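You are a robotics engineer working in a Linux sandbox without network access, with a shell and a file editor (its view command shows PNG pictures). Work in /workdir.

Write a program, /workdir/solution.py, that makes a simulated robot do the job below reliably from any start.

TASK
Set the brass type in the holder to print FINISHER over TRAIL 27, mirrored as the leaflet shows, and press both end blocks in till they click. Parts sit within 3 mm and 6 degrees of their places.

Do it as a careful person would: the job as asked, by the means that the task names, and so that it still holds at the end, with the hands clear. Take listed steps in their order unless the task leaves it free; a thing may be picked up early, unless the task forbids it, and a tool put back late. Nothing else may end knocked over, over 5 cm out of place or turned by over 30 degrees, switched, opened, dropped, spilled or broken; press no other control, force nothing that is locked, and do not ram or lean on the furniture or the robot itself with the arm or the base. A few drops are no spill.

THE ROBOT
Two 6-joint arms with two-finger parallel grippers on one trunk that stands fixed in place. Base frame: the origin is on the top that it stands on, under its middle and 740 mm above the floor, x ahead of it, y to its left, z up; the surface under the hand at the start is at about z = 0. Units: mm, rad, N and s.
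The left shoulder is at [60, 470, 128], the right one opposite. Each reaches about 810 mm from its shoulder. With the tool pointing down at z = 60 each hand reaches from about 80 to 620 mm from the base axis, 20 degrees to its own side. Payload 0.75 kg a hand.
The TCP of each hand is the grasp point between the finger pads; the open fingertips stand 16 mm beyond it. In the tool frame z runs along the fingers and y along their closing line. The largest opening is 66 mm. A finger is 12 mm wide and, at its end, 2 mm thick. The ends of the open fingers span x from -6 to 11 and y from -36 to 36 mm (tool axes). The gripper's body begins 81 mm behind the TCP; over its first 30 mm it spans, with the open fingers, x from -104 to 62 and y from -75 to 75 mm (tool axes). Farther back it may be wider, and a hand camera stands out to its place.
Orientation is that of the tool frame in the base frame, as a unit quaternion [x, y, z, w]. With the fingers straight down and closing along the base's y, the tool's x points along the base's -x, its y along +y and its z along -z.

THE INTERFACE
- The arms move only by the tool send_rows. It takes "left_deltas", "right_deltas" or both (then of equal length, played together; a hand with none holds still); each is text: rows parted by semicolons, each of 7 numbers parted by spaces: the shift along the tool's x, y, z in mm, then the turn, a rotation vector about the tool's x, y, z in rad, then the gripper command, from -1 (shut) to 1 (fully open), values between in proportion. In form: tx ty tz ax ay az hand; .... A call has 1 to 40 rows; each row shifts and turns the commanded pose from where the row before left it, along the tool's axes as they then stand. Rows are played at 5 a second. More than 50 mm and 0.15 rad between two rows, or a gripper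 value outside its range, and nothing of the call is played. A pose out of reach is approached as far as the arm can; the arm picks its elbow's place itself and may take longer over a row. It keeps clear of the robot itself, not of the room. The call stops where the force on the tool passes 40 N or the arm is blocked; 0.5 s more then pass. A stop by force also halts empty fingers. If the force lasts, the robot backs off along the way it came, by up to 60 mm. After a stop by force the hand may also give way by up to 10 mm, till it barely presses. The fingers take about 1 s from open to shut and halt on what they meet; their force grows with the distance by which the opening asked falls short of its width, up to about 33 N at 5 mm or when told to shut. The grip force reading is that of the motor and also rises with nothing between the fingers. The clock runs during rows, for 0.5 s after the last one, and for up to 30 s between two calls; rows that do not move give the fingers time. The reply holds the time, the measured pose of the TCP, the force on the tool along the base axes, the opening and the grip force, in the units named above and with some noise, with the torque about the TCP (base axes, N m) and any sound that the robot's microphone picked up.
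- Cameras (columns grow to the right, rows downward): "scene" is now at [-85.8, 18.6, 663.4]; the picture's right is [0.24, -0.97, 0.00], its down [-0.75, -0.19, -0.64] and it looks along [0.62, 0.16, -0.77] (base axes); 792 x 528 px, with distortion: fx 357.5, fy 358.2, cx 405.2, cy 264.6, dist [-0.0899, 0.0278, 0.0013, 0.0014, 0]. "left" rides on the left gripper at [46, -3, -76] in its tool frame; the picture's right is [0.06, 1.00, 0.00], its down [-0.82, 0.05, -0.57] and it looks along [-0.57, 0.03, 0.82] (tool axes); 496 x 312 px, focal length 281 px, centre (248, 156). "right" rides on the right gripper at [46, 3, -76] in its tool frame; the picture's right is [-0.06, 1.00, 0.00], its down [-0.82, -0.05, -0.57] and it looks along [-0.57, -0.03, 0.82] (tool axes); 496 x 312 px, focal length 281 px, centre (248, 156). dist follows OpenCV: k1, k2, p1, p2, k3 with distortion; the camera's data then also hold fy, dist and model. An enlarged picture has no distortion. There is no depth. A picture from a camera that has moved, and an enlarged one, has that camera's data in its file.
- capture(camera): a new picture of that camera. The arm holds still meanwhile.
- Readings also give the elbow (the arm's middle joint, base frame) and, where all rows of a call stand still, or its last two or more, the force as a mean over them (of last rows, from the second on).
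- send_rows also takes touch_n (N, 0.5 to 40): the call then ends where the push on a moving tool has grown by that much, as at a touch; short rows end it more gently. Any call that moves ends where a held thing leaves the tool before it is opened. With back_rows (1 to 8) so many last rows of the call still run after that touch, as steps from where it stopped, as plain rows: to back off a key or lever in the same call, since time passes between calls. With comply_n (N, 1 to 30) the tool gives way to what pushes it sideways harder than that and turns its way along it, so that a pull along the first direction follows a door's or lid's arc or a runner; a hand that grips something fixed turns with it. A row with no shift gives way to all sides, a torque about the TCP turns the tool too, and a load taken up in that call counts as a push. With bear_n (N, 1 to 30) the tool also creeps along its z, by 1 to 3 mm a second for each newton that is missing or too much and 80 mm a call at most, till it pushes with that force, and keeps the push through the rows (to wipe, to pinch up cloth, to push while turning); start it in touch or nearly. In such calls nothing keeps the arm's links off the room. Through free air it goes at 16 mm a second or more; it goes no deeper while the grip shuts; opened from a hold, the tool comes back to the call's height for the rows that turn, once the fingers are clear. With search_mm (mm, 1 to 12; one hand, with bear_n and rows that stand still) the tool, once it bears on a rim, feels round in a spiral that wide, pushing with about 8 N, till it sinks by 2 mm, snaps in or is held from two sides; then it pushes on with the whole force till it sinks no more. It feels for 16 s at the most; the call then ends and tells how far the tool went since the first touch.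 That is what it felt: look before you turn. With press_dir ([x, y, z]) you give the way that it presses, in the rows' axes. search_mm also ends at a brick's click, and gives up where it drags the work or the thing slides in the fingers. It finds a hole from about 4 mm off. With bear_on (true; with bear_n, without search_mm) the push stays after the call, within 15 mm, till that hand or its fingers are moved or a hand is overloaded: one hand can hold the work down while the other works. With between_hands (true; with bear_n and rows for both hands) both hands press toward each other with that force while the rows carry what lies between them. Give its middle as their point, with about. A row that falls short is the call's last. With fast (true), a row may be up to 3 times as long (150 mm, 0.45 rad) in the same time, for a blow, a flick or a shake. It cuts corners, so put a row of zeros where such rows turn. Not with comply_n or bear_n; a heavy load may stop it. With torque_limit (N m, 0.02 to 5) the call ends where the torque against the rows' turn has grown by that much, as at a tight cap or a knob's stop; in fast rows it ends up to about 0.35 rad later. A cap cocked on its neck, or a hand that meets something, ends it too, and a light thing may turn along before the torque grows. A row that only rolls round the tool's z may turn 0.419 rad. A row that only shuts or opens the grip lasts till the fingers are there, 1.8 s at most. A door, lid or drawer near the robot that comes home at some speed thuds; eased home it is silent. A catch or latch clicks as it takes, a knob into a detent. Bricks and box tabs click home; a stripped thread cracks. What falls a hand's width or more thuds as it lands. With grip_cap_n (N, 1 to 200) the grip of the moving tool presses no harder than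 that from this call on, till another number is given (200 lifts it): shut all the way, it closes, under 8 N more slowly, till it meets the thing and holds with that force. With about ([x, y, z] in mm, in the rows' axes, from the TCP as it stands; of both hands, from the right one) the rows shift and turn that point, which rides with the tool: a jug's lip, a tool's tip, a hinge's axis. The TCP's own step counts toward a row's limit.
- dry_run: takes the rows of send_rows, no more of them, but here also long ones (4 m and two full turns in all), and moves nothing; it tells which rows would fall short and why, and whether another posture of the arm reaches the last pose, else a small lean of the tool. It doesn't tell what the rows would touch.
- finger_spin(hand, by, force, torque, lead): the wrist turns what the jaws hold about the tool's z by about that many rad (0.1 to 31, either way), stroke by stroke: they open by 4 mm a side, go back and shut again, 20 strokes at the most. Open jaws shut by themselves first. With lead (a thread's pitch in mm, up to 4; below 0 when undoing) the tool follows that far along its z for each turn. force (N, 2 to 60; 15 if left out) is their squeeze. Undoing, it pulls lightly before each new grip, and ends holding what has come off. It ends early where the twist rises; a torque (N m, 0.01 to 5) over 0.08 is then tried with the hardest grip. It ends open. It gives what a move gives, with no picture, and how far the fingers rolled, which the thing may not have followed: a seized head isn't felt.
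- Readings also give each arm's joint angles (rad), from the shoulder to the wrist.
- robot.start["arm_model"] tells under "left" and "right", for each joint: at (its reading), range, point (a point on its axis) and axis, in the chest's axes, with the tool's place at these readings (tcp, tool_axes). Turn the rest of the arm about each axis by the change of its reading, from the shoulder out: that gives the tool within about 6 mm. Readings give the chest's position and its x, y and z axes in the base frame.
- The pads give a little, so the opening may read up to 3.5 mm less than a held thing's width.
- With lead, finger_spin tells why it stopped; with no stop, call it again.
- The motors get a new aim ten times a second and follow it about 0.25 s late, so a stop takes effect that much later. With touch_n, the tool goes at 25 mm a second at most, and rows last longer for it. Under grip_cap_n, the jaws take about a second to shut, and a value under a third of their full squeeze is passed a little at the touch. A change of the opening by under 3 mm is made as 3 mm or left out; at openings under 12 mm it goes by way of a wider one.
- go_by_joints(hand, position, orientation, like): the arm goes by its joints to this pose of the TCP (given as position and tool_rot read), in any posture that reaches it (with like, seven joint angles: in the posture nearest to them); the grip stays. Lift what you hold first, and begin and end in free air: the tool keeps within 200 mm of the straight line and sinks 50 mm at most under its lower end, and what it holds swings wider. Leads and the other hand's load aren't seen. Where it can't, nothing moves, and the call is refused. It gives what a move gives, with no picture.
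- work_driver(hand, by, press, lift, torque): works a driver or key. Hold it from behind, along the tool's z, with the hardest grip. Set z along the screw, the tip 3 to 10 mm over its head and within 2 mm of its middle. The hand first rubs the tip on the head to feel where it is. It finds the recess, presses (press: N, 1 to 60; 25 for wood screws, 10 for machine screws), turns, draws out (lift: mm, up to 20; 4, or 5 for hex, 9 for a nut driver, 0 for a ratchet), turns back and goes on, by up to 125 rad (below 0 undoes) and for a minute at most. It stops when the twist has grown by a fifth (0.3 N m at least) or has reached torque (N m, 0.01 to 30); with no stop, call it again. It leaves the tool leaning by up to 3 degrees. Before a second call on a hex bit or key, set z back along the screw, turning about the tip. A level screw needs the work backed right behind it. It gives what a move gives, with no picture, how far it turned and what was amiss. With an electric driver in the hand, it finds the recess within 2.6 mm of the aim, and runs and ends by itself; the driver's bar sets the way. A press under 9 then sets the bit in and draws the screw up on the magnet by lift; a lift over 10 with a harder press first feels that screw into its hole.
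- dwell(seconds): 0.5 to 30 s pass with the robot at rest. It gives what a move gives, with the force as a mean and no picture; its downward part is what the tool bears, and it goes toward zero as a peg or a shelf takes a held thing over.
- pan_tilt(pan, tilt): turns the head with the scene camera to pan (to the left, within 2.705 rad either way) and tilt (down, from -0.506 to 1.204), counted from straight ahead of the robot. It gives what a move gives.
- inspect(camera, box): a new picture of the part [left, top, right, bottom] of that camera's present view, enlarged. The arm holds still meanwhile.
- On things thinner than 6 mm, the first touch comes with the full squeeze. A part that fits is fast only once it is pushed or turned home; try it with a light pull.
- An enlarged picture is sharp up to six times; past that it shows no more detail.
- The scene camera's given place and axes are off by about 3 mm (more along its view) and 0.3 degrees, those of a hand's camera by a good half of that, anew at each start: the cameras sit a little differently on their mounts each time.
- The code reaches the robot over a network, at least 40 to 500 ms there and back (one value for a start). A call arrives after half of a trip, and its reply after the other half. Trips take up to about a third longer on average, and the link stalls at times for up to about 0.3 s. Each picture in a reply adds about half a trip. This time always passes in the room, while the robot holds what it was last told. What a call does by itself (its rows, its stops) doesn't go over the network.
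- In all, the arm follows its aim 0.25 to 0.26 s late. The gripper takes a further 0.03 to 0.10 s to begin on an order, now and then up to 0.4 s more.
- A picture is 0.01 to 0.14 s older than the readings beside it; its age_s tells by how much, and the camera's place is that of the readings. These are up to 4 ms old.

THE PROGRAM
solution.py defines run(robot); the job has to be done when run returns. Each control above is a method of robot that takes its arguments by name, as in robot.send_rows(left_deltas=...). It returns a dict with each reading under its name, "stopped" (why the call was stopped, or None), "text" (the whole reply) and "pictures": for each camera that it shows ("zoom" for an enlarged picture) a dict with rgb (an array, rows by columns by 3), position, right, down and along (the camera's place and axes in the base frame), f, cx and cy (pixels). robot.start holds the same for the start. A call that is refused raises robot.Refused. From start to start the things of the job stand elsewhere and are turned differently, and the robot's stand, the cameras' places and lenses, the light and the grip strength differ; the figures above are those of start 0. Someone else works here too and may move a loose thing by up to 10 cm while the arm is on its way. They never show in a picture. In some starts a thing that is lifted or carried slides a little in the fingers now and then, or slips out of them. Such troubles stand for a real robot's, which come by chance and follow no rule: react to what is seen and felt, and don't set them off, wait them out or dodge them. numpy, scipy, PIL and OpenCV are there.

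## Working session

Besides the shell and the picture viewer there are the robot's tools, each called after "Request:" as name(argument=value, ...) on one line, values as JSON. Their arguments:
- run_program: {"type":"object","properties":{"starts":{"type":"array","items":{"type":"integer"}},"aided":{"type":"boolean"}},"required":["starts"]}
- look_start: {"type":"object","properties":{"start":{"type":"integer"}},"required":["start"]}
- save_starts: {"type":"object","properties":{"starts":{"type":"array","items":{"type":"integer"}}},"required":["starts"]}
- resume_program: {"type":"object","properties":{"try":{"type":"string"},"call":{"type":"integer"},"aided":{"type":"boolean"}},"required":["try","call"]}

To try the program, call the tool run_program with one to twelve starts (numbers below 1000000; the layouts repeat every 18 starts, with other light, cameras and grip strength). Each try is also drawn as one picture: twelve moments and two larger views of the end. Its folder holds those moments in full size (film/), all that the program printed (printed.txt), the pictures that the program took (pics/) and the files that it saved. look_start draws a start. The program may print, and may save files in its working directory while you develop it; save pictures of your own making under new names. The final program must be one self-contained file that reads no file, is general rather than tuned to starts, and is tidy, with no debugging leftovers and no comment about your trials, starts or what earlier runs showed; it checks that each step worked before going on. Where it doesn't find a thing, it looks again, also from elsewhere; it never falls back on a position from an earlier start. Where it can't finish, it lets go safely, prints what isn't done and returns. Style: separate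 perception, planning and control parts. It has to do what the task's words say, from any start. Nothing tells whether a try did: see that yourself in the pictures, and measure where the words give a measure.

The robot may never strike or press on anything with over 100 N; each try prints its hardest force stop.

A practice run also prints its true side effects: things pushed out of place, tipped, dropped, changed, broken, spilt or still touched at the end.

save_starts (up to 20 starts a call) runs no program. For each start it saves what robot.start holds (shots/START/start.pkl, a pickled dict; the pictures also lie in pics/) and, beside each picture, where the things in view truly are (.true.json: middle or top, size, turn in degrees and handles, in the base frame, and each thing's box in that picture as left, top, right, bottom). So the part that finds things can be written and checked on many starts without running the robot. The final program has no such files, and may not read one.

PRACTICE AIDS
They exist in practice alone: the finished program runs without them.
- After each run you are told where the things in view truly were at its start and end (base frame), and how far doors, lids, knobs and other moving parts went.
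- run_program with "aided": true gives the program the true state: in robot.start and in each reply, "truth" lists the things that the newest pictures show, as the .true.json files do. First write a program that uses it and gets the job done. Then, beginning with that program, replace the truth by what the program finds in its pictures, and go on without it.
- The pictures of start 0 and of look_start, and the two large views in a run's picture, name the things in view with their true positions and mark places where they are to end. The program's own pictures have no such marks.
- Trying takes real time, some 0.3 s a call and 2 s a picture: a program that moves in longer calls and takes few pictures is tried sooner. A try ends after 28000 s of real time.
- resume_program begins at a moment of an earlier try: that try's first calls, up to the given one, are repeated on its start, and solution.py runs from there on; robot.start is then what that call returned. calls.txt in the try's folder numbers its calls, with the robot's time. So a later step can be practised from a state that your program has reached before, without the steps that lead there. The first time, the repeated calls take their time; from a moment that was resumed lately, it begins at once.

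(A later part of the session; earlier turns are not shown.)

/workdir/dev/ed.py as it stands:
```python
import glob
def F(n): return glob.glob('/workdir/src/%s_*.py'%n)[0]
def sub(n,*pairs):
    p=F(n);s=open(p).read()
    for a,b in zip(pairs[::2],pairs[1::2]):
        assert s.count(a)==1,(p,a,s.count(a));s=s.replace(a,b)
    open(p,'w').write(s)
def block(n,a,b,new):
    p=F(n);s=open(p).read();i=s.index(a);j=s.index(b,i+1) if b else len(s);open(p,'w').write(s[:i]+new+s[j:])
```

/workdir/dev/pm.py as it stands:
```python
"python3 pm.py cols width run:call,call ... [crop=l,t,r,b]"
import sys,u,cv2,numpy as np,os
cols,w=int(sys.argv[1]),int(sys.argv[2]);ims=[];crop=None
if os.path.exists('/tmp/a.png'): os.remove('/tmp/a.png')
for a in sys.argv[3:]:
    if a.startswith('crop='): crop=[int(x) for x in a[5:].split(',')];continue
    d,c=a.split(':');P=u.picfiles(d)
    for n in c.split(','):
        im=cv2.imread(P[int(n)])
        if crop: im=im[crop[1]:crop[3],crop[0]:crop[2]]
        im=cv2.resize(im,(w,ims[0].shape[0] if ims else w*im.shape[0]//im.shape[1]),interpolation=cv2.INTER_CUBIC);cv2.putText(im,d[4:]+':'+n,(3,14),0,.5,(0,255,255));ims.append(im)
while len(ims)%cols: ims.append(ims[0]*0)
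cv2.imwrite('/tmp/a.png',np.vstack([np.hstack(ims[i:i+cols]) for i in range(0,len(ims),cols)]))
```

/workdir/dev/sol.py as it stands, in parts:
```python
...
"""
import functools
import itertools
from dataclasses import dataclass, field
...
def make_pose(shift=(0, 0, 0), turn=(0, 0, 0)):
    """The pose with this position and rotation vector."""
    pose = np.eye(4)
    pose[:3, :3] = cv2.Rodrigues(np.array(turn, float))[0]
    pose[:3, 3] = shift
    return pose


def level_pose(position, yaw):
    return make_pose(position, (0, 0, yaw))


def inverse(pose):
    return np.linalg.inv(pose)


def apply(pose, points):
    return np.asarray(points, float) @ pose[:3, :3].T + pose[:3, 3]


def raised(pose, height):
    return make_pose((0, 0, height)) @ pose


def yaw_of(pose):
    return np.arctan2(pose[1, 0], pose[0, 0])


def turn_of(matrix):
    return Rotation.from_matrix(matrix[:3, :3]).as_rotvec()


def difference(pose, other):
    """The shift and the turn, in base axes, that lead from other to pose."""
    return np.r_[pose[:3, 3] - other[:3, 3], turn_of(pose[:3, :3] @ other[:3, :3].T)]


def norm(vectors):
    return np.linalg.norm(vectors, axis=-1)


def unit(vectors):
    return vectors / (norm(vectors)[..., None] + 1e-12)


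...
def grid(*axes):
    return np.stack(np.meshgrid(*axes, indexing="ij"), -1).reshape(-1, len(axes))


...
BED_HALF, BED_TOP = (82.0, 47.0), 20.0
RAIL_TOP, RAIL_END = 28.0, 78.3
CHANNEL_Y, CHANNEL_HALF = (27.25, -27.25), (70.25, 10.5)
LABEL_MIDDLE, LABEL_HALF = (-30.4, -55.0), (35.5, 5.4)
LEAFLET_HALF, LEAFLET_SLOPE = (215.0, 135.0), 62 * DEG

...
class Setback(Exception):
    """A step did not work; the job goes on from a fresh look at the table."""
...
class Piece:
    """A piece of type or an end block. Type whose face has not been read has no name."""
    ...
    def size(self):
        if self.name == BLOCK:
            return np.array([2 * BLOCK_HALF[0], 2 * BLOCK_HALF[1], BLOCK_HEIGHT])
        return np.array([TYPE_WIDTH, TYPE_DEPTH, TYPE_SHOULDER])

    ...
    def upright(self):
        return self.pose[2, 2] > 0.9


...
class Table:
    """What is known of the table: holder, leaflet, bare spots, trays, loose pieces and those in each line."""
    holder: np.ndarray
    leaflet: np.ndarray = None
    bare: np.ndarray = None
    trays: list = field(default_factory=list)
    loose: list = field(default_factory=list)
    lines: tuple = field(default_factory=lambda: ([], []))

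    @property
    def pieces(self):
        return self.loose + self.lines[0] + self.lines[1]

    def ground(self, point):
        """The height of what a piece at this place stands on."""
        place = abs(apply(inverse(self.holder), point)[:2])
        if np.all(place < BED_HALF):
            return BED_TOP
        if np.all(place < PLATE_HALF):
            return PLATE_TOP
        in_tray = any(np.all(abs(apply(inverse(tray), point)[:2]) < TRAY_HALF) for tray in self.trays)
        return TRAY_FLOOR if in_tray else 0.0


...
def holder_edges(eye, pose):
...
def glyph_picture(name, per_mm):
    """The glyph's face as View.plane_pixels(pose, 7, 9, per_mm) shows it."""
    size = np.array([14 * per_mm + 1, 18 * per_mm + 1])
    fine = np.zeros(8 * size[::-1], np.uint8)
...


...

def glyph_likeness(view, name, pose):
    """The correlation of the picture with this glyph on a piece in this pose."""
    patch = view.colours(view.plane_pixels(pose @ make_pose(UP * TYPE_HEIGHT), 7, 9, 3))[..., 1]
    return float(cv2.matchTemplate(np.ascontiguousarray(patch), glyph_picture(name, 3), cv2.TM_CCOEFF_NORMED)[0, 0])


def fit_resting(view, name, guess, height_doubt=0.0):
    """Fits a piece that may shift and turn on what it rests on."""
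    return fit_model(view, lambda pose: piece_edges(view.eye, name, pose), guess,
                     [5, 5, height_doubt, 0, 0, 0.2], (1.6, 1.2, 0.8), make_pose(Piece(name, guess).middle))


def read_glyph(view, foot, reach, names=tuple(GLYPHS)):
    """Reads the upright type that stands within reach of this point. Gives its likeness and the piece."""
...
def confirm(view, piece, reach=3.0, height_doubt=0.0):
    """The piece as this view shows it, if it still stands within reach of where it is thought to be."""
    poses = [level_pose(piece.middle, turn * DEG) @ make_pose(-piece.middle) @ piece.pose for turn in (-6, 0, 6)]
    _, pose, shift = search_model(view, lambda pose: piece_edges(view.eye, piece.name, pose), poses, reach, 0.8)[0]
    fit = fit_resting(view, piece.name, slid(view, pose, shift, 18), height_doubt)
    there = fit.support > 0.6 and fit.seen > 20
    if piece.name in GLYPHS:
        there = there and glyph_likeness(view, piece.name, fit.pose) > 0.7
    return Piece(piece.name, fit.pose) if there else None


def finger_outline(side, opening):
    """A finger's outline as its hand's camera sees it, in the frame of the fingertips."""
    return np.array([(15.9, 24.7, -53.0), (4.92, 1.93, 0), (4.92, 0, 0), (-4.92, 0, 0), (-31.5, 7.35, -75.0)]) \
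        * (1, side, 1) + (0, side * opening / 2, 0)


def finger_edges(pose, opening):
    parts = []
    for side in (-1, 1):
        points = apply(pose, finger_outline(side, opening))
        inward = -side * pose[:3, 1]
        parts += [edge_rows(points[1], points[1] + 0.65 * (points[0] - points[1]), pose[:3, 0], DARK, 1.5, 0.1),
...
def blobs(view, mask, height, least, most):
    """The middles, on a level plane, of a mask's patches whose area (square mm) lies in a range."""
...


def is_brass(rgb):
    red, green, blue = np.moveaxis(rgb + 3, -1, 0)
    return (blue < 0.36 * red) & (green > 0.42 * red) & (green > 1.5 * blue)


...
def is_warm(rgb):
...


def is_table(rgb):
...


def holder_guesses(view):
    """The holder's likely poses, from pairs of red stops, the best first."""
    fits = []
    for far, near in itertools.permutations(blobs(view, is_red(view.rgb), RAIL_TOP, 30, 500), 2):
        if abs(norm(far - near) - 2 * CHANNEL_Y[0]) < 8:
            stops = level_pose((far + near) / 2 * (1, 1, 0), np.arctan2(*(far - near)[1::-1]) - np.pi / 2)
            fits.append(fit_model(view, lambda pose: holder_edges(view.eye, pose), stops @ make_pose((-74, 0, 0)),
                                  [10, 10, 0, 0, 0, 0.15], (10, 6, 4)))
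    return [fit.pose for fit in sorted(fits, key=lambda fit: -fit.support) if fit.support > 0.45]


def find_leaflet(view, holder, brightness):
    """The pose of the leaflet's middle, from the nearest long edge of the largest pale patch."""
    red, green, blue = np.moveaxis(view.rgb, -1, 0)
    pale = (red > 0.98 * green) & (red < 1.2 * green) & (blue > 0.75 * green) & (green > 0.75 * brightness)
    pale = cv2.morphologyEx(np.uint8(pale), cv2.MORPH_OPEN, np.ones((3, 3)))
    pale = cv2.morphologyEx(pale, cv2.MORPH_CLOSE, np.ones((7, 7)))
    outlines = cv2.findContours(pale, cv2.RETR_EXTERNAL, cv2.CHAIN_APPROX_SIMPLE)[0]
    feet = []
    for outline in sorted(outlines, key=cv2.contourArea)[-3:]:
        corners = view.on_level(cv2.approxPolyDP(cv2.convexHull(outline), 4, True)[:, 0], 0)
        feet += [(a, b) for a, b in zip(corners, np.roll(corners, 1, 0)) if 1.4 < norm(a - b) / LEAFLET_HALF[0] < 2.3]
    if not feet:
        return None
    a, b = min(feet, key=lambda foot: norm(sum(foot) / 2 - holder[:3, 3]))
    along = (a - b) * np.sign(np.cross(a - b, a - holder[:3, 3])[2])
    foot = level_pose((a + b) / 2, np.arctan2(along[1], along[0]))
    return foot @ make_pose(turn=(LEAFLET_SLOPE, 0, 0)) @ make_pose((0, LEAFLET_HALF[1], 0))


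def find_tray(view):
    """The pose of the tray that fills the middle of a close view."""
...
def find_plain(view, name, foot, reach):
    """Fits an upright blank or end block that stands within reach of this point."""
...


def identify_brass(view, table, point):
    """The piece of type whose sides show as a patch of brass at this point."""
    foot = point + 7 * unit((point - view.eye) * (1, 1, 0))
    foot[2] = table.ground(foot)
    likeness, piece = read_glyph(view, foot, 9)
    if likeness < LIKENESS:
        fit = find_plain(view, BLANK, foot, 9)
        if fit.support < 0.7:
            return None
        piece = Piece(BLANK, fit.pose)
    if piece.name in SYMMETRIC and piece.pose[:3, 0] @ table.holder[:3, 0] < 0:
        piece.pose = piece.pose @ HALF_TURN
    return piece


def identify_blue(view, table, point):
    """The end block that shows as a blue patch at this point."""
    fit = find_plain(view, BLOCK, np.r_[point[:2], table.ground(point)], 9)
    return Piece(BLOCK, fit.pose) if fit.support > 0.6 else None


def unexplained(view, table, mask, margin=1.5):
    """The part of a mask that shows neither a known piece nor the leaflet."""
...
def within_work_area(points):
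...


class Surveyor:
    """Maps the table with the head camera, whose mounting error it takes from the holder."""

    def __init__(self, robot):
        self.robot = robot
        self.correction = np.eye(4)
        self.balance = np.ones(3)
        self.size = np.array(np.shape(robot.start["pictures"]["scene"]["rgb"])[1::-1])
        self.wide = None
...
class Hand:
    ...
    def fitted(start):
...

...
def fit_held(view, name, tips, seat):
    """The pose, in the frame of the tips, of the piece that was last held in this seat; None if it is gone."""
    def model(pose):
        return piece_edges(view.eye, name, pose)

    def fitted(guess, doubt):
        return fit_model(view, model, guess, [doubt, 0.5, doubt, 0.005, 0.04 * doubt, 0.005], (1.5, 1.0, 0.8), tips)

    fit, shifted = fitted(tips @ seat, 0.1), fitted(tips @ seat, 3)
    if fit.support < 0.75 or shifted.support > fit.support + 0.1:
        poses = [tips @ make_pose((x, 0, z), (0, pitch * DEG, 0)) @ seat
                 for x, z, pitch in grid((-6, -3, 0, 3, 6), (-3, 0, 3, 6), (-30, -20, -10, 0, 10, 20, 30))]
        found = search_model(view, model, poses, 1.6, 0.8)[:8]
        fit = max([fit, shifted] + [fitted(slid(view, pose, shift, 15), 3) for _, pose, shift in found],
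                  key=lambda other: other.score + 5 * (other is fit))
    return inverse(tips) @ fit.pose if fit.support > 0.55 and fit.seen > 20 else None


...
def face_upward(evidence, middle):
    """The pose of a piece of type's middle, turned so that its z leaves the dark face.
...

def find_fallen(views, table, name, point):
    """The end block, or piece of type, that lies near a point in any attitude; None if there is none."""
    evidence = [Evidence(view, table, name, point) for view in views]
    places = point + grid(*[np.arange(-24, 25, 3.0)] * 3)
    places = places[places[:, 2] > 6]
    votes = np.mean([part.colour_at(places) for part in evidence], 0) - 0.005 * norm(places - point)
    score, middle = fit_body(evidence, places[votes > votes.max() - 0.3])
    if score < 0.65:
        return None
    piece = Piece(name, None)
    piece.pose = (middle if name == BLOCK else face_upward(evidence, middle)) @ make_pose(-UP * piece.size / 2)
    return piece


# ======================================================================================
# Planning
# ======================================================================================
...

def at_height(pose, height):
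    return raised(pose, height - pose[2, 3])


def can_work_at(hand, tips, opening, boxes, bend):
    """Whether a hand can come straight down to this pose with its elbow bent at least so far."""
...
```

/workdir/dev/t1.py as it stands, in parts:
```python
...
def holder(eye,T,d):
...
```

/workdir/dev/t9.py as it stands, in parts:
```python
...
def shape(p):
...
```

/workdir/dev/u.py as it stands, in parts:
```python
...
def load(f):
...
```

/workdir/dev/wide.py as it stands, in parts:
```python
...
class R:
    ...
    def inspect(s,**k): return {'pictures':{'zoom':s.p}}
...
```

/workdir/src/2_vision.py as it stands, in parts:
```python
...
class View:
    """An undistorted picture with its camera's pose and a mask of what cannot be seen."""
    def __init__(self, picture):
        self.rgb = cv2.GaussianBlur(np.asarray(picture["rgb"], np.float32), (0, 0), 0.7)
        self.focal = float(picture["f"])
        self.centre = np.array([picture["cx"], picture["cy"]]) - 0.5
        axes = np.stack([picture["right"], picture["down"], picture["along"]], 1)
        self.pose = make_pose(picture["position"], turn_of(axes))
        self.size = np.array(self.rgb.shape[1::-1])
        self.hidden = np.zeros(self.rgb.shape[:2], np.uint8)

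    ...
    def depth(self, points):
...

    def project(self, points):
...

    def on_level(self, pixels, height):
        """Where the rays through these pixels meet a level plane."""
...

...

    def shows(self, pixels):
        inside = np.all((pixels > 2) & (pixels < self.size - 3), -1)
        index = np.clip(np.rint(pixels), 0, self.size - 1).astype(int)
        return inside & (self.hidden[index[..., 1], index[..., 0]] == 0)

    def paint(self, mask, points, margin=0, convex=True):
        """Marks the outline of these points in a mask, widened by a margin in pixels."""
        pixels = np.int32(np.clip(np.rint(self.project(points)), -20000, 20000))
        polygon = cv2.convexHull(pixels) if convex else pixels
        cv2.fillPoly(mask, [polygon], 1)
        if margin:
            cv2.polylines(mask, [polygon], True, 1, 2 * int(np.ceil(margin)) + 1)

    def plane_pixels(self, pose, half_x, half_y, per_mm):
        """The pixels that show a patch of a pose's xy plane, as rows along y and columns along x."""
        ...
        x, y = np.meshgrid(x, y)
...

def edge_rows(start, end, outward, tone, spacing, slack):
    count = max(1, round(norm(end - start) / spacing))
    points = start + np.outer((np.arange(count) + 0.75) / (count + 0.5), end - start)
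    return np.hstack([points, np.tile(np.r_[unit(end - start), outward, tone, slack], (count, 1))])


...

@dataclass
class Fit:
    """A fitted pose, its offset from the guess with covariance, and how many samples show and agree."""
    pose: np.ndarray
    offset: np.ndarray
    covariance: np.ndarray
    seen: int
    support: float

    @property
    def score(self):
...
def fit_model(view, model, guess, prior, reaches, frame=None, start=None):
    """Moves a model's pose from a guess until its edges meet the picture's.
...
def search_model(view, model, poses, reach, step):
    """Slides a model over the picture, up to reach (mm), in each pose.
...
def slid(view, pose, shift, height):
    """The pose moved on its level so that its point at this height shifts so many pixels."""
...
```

```bash
cd /workdir && grep -B14 "w 17.0" runs/01[0-4]*/trace.txt | grep -E "TAKE|confirm|17.0 f" | cut -c1-150; grep -h "held \[" runs/01[0-4]*/trace.txt | sed 's/.*held \[//;s/\].*//' | awk '{if (($5>6||$5<-6)||$3>3||$1>2.5||$1<-2.5) n++} END {print n, NR}'; python3 - <<'E'
import re,glob
for f in sorted(glob.glob('/workdir/runs/01[0-4]*/trace.txt')):
    name=None;seq=[]
    for l in open(f):
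        if ' TAKE ' in l or 'cpu' in l:
            if name and name!="'#'" and any(abs(p)>8 or z>3 or abs(x)>3 for _,x,z,p in seq): print(f.split('/')[-2],name,' '.join('%d:%.0f,%.0f,%.0f'%s for s in seq))
            name=re.search("'.'",l+"'?'").group(0);seq=[]
        m=re.search(r'held \[(.*)\]',l)
        if m: a=[float(x) for x in m.group(1).split()];seq.append((int(l.split()[0]),a[0],a[2],a[4]))
E
```

```text
runs/011_start3/trace.txt-  12    4.0 TAKE left '#' [138.6 248.6  -0. ] -> [138.6 248.6  -0. ] grip 0/-0 36.0
runs/011_start3/trace.txt-  18   25.1     confirm '#' [ 1.   5.3  3.7  0.   0.  -0.1] s0.67 l0.74
runs/011_start3/trace.txt-  20   28.0     confirm '#' [ 0.9  3.2  1.6 -0.   0.   0.8] s0.64 l0.74
runs/011_start3/trace.txt:  22   30.9   grip 0.0 w 17.0 f 33.1
runs/014_start0/trace.txt- 200  321.8 TAKE left '#' [184.02 261.1   -0.  ] -> [200. 220.   0.] grip -90/8 34.0
runs/014_start0/trace.txt- 202  325.5     confirm '#' [ 1.08  0.45 -2.68 -0.    0.   -0.13] s1.00 l0.88
runs/014_start0/trace.txt- 204  328.5     confirm '#' [-0.16 -0.56 -0.32 -0.    0.   -0.4 ] s1.00 l0.88
runs/014_start0/trace.txt: 206  331.5   grip 0.0 w 17.0 f 32.7
176 655
010_start2 'N' 137:1,-1,-16 139:1,-1,-16 141:1,-1,-16 144:1,-1,-16 146:1,-1,-16 148:1,-0,-16 150:1,-0,-16
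010_start2 'I' 161:0,1,-26 164:0,1,-26
010_start2 'R' 340:-0,-0,-16 343:-1,-0,-16
010_start2 'A' 376:0,-1,-18 378:0,-1,-18 380:0,-1,-18 383:0,-1,-18 385:0,-1,-18 387:0,-1,-18 389:0,-1,-18
010_start3 'F' 24:-1,1,-16 27:-1,1,-16
012_start5 'F' 25:-1,0,16 27:-1,0,16 29:-1,0,16 31:-1,0,16 33:-1,0,16
012_start5 'I' 44:-0,-2,15 46:-0,-2,15 48:-0,-2,15 50:-0,-2,15 52:-0,-2,15
012_start6 'F' 26:-0,-0,16 28:-0,0,16 30:-0,0,16 32:-0,0,16 34:-0,0,16
012_start6 'N' 90:-0,0,-16 92:-0,2,-19 94:-0,2,-19 97:-0,2,-19 99:-0,2,-19
012_start6 'T' 288:-2,1,-26 291:-2,1,-26
012_start6 'A' 361:-0,-1,-19 363:-1,2,-20 365:-1,2,-20 367:-1,2,-20 369:-1,2,-20
012_start6 'I' 380:-0,-1,-13 383:-0,-1,-13
012_start6 'L' 417:0,-0,-13 420:0,-0,-13
012_start6 '7' 513:-1,-1,16 515:-1,-1,16 517:-1,-1,16 520:-1,-1,16 522:-1,-1,16 524:-1,-1,16 526:-1,-1,16
012_start7 '7' 488:2,1,16 490:2,1,16 492:2,1,16 494:2,1,16 496:2,1,16
012_start8 'N' 73:1,1,-19 76:1,1,-19
012_start8 'I' 112:-1,-1,16 114:-1,-1,16 116:-1,-1,16 118:-1,-1,16 120:-1,-1,16
012_start8 'T' 255:1,-0,-19 258:1,-0,-19
012_start8 'R' 292:0,-1,16 294:0,-1,16 296:0,-1,16 298:0,-1,16 300:0,-1,16
012_start8 'I' 333:-0,-0,-12 336:-0,-0,-12
012_start8 'L' 371:-1,-0,-13 374:-2,-1,-12
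014_start0 'I' 45:-1,-0,16 47:-1,-0,16 49:-1,-0,16 51:-1,-0,16 53:-1,-0,16
014_start0 'S' 172:0,-0,16
014_start0 ' ' 184:-0,-0,16
014_start1 '7' 135:1,1,16
014_start2 'F' 29:0,0,-8 32:0,0,-8
014_start2 'N' 111:0,-0,-16 113:1,-0,-16 115:1,-0,-16 117:1,-0,-16 119:1,-0,-16 121:1,-0,-16
014_start2 'A' 133:-0,-1,-19
014_start3 'F' 25:0,1,-16 28:0,1,-16
014_start3 '7' 140:-4,-1,-33
014_start3 'S' 207:-1,-0,-16
014_start4 'I' 42:1,1,8 44:1,1,8 46:1,1,8 48:1,1,8 50:1,1,8
014_start4 'N' 62:-0,-0,-16 64:-0,-0,-16 66:-0,-0,-16 68:-0,-0,-16 70:-0,-0,-16
014_start4 'R' 93:1,-0,-16
014_start9 '7' 61:-1,-0,8
```

```bash
cd /workdir/dev && grep -A14 "TAKE left '#'" ../runs/012_start8/trace.txt | grep -E "TAKE|held|grip" | cut -c1-130 | head -5; grep -B12 -A1 "^ 140 .*held" ../runs/014_start3/trace.txt | grep -E "TAKE|held|grip" | cut -c1-130; n=$(grep -A14 "TAKE left '#'" ../runs/012_start8/trace.txt | grep held | head -1 | awk '{print $1}'); python3 pm.py 4 400 crop=150,0,350,200 012_start8:$((n-4)),$n,$((n+2)) 014_start3:140
```

```text
 457  656.8 TAKE left '#' [177.9 281.9  -0. ] -> [306.4 230.8  20. ] grip 180/16 36.0
 467  669.9   grip 0.0 w 19.0 f 26.8
 469  671.9     held [  -0.4    0.    -2.7   46.8   -0.  -173.8] n76 s0.97
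 494  699.2 TAKE left '#' [100.4 102.7  -0. ] -> [251.9 230.8  20. ] grip 0/-0 36.0
 500  713.3   grip 0.0 w 19.0 f 27.2
 131  211.6 TAKE right '7' [427.18 -20.9    6.  ] -> [200.   0.   0.] grip 0/16 36.0
 138  225.1   grip 0.0 w 19.0 f 33.2
 140  226.8     held [ -4.07  -0.17  -0.58  -0.01 -33.12  -0.03] n77 s0.84Traceback (most recent call last):
  File "/workdir/dev/pm.py", line 9, in <module>
    im=cv2.imread(P[int(n)])
                  ~^^^^^^^^
KeyError: 465
```

View /tmp/a.png

```text
The path /tmp/a.png does not exist. Please provide a valid path.
```

```bash
cd /workdir/dev && python3 pm.py 4 400 crop=170,0,330,160 012_start8:469,471 014_start3:140,25
```

```text
(no output)
```

View /tmp/a.png

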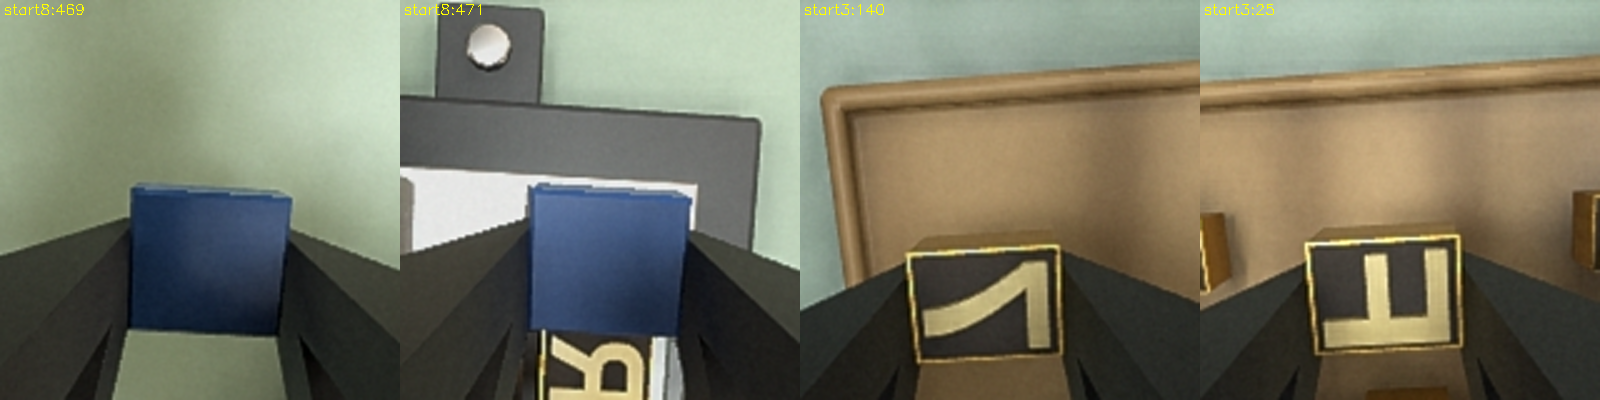

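```bash
cd /workdir && cp -r src /tmp/src_014 && python3 - <<'E'
import sys;sys.path.insert(0,'/workdir/dev')
from ed import *
sub(1,"import functools\n","import collections\nimport functools\n","CHANNEL_Y, CHANNEL_HALF = (27.25, -27.25)","CHANNEL_Y, CHANNEL_HALF = (27.1, -27.1)",
"RAIL_TOP, RAIL_END = 28.0, 78.3","RAIL_TOP, RAIL_END, RAIL_WIDTH = 28.0, 78.3, 5.0",
'''    """What is known of the table: holder, leaflet, bare spots, trays, loose pieces and those in each line."""''',
'''    """What is known of the table: its fittings, its bare spots, the loose pieces and those in each line."""''',
"    loose: list = field(default_factory=list)\n","    cartons: list = field(default_factory=list)\n    strays: list = field(default_factory=list)\n    loose: list = field(default_factory=list)\n",
"@dataclass\nclass Table:",'''@dataclass
class Stray:
    """A patch of brass (no name) or of an end block's blue that no known piece explains, with its close views."""
    name: str
    point: np.ndarray
    views: list


@dataclass
class Table:''',
"def yaw_of(",'''def at_height(pose, height):
    return raised(pose, height - pose[2, 3])


def yaw_of(''',
"def norm(",'''def angle_between(pose, other):
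    return norm(difference(pose, other)[3:])


def norm(''')
sub(2,'''        self.pose = make_pose(picture["position"], turn_of(axes))
''','''        self.pose = self.given_pose = make_pose(picture["position"], turn_of(axes))
        self.gain = np.ones(3)
''',"    def shows(self",'''    def tint(self, gain):
        """Scales the colour channels; what was overexposed stays white."""
        self.gain = gain
        self.rgb = np.float32(np.where(self.rgb > 252, self.rgb, np.minimum(self.rgb * gain, 255)))

    def shows(self''',
"        pixels = np.int32(np.clip(np.rint(self.project(points))","        if self.depth(points).max() <= 1:\n            return\n        pixels = np.int32(np.clip(np.rint(self.project(points))",
"    def paint(self, mask, points, margin=0, convex=True):","    def paint(self, mask, points, margin=0):","cv2.convexHull(pixels) if convex else pixels","cv2.convexHull(pixels)",
"def edge_rows(",'''def take_view(robot, camera):
    height, width = np.shape(robot.start["pictures"][camera]["rgb"])[:2]
    return View(robot.inspect(camera=camera, box=[0, 0, width, height])["pictures"]["zoom"])


def take_close_view(robot, camera, wide, point, zoom):
    """An enlarged view of a point, with the corrections of the whole view that was taken from the same place."""
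    half = wide.size / zoom / 2
    middle = np.clip(wide.project(point), half, wide.size - half)
    box = [int(edge) for edge in np.r_[middle - half, middle + half]]
    view = View(robot.inspect(camera=camera, box=box)["pictures"]["zoom"])
    view.pose = wide.pose @ inverse(wide.given_pose) @ view.given_pose
    view.tint(wide.gain)
    return view


def edge_rows(''')
block(3,"def glyph_likeness","def fit_resting",'''def glyph_likeness(view, name, pose, reach=0):
    """The correlation of the picture with this glyph on a piece within reach of this pose."""
    patch = view.colours(view.plane_pixels(pose @ make_pose(UP * TYPE_HEIGHT), 7 + reach, 9 + reach, 3))[..., 1].copy()
    return float(cv2.matchTemplate(patch, glyph_picture(name, 3), cv2.TM_CCOEFF_NORMED).max())


''')
block(3,"    there = fit.support > 0.6","def finger_outline",'''    there = fit.support > 0.6 and fit.seen > 20
    if piece.name in GLYPHS:
        there = glyph_likeness(view, piece.name, fit.pose) > (0.7 if there else LIKENESS)
    return Piece(piece.name, fit.pose) if there else None


def confirm_in_line(view, piece):
    """Like confirm, for a piece whose sides are hidden by the rails and by its neighbours."""
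    if piece.name not in GLYPHS:
        top = view.plane_pixels(piece.pose @ make_pose(UP * piece.size), *piece.size[:2] / 2 - 1.5, 1)
        red, _, blue = np.moveaxis(view.colours(top), -1, 0)
        if np.mean(red < (0.8 * blue if piece.name == BLOCK else 0.6 * np.median(view.rgb[..., 1]))) > 0.9:
            return piece
    return confirm(view, piece)


''')
sub(4,"(blue < 0.36 * red)","(blue < 0.38 * red)",
"def holder_guesses(",'''def table_colours(view):
    """The colours of the spots of the table top that a view shows."""
    spots = view.project(grid(np.arange(80, 500, 15.0), np.arange(-450, 450, 15.0), [0.0]))
    return view.colours(np.vstack([spots[view.shows(spots)], view.centre])[None])[0] + 1


def balance_colours(view):
    """Takes the colour cast out of a whole view, going by the table top."""
    colours = table_colours(view)
    view.tint(np.clip(TABLE_TINT / np.median(colours / colours[:, 1:2], 0), 0.8, 1.2))


def holder_guesses(''',
"def find_leaflet(view, holder, brightness):","def find_leaflet(view, holder):",
"    pale = (red > 0.98 * green)","    brightness = np.median(table_colours(view)[:, 1])\n    pale = (red > 0.97 * green)")
block(4,"def identify_brass","def identify_blue",'''def facing_like(piece, holder):
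    """The piece, or its half turn if that looks the same and is nearer to the holder's way round."""
    if piece.name in SYMMETRIC and piece.pose[:3, 0] @ holder[:3, 0] < 0:
        return Piece(piece.name, piece.pose @ HALF_TURN)
    return piece


def identify_brass(view, table, point):
    """The upright piece of type whose sides show as a patch of brass at this point."""
    foot = point + 7 * unit((point - view.eye) * (1, 1, 0))
    foot[2] = table.ground(foot)
    likeness, piece = read_glyph(view, foot, 9)
    if likeness < LIKENESS:
        fit = find_plain(view, BLANK, foot, 9)
        piece = Piece(BLANK, fit.pose)
        if fit.support < 0.7 or max(glyph_likeness(view, name, pose) for name in GLYPHS
                                    for pose in (fit.pose, fit.pose @ HALF_TURN)) > 0.6:
            return None
    return facing_like(piece, table.holder)


''')
block(4,"class Surveyor",None,'''def find_strays(view, table, margin=1.5):
    strays = []
    for colour, name in ((is_brass, None), (is_blue, BLOCK)):
        mask = cv2.erode(np.uint8(unexplained(view, table, colour(view.rgb), margin)), None)
        for point in within_work_area(blobs(view, mask, 14, 25, 2500)):
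            on_bed = view.on_level(view.project(point), BED_TOP + 12)
            strays.append(Stray(name, on_bed if table.ground(on_bed) == BED_TOP else point, []))
    return strays


class Surveyor:
    """Maps the table with the head camera, whose mounting error it takes from the holder."""

    def __init__(self, robot):
        self.robot = robot
        self.correction = np.eye(4)
        self.wide = self.holder = self.leaflet = None

    def look_wide(self):
        self.wide = take_view(self.robot, "scene")
        self.wide.pose = self.correction @ self.wide.given_pose
        balance_colours(self.wide)
        return self.wide

    def look_at(self, point, zoom=4):
        return take_close_view(self.robot, "scene", self.wide, point, zoom)

    def find_holder(self):
        """Finds the holder, which is screwed down, turning the head if need be."""
        for pan in (None, 0.3, 0.8, -0.3):
            if pan is not None:
                self.robot.pan_tilt(pan=pan, tilt=0.9)
            for guess in holder_guesses(self.look_wide())[:3]:
                view = self.look_at(guess[:3, 3])
                fit = fit_model(view, lambda pose: holder_edges(view.eye, pose), guess,
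                                [10, 10, 10, 0.006, 0.006, 0.1], (6, 3, 1.5, 1))
                if fit.support > 0.6:
                    self.holder = level_pose(fit.pose[:3, 3] * (1, 1, 0), yaw_of(fit.pose))
                    self.correction = self.holder @ inverse(fit.pose)
                    return
        raise Setback("the holder is not in sight")

    @staticmethod
    def gather(view, table, earlier):
        """Adds what a close view shows to the table.

        At the first look all pieces stand upright. Later, one that has left its place may lie
        anyhow, so it is noted as a stray, to be examined from all sides.
        """
        def is_new(piece):
            return (piece is not None and view.shows(view.project(piece.corners)).all()
                    and all(norm(piece.middle - other.middle) > 10 for other in table.pieces))

        if earlier is None:
            found = ((identify_blue if stray.name == BLOCK else identify_brass)(view, table, stray.point)
                     for stray in find_strays(view, table))
        else:
            found = ((confirm if old in earlier.loose else confirm_in_line)(view, old)
                     for old in earlier.pieces if old.upright and old.name and is_new(old))
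        for piece in filter(is_new, found):
            table.loose.append(piece)

    def survey(self, earlier):
        """A new map of the table, with every piece listed as loose."""
        if self.holder is None:
            self.find_holder()
        wide = self.look_wide()
        if (leaflet := find_leaflet(wide, self.holder)) is not None:
            self.leaflet = leaflet
        table = Table(self.holder, self.leaflet)
        spots = grid(np.arange(80, 500, 20.0), np.arange(-300, 500, 20.0), [0.0])
        around = wide.project(spots[:, None] + grid([-35, 0, 35], [-35, 0, 35], [0]))
        table.bare = spots[(is_table(wide.colours(around)) & wide.shows(around)).all(1)]

        views = [self.look_at(apply(self.holder, BED_TOP * UP))]
        for point in within_work_area(blobs(wide, is_warm(wide.rgb), TRAY_FLOOR, 12000, 50000)):
            view = self.look_at(point)
            if (tray := find_tray(view)) is not None:
                table.trays.append(tray)
                views.append(view)
            else:
                table.cartons.append(make_pose(wide.on_level(wide.project(point), CARTON_HALF[2])))
        for view in views:
            self.gather(view, table, earlier)
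        for point in within_work_area(blobs(wide, unexplained(wide, table, ~is_table(wide.rgb)), 12, 150, 2500)):
            views.append(self.look_at(point, 6))
            self.gather(views[-1], table, earlier)
        for view in views[::-1]:
            for stray in find_strays(view, table):
                if all(norm(stray.point - other.point) > 15 for other in table.strays if other.name == stray.name):
                    table.strays.append(Stray(stray.name, stray.point, [view]))
        return table


''')
sub(1,"LEAFLET_HALF, LEAFLET_SLOPE","CARTON_HALF = (90.0, 90.0, 40.0)\nLEAFLET_HALF, LEAFLET_SLOPE")
block(5,"    fit, shifted = fitted",None,'''    def merit(fit):
        change = difference(fit.pose @ make_pose(UP * 16), tips @ seat @ make_pose(UP * 16))
        return fit.score - 2 * min(norm(change[:3]), 4) - 0.5 * norm(change[3:]) / DEG

    fits = [fitted(tips @ seat, 0.1), fitted(tips @ seat, 3)]
    if fits[0].support < 0.75 or fits[1].support > fits[0].support + 0.1:
        poses = [tips @ make_pose((x, 0, z), (0, pitch * DEG, 0)) @ seat
                 for x, z, pitch in grid((-6, -3, 0, 3, 6), (-3, 0, 3, 6), (-30, -20, -10, 0, 10, 20, 30))]
        fits += [fitted(slid(view, pose, shift, 15), 3) for _, pose, shift in search_model(view, model, poses, 1.6, 0.8)[:8]]
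    fit = max(fits, key=merit)
    return inverse(tips) @ fit.pose if fit.support > 0.5 and fit.seen > 20 else None


''')
sub('5b',"def find_fallen(",'''def read_face(views, pose):
    """The piece of type that stands face up in this pose or in its half turn."""
    def likeness(piece):
        return np.mean([glyph_likeness(view, piece.name, piece.pose, 1) for view in views])

    piece = max((Piece(name, either) for name in GLYPHS for either in (pose, pose @ HALF_TURN)), key=likeness)
    return piece if likeness(piece) > 0.6 else Piece(BLANK, pose)


def find_fallen(''',"""    piece = Piece(name, None)
    piece.pose = (middle if name == BLOCK else face_upward(evidence, middle)) @ make_pose(-UP * piece.size / 2)
    return piece
""","""    piece = Piece(name, None)
    piece.pose = (middle if name == BLOCK else face_upward(evidence, middle)) @ make_pose(-UP * piece.size / 2)
    foot = piece.pose[:3, 3]
    if piece.pose[2, 2] > np.cos(5 * DEG) and abs(foot[2] - table.ground(foot)) < 3:
        piece.pose = at_height(level_pose(foot, yaw_of(piece.pose)), table.ground(foot))
    return facing_like(read_face(views, piece.pose) if piece.upright and name is None else piece, table.holder)
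""","    if score < 0.65:","    if score < 0.65 or any(norm(middle[:3, 3] - other.middle) < 11 for other in table.pieces):")
E
grep -h -o '"name": "[^"]*\(box\|carton\|spare\)[^}]*' shots/16/pics/000_scene.true.json | head -2; python3 - <<'E'
import json
T=json.load(open('/workdir/shots/16/pics/000_scene.true.json'));T=T if isinstance(T,list) else T['things']
print([x['name'] for x in T if 'type' not in x['name'][-4:]])
import glob
for f in glob.glob('/workdir/shots/*/pics/000_left.true.json'):
    T=json.load(open(f));T=T if isinstance(T,list) else T['things']
    x=[x for x in T if 'spare' in x['name'] or 'box' in x['name'] or 'carton' in x['name']]
    if x: print(f,x);break
E
```

```text
[]
```

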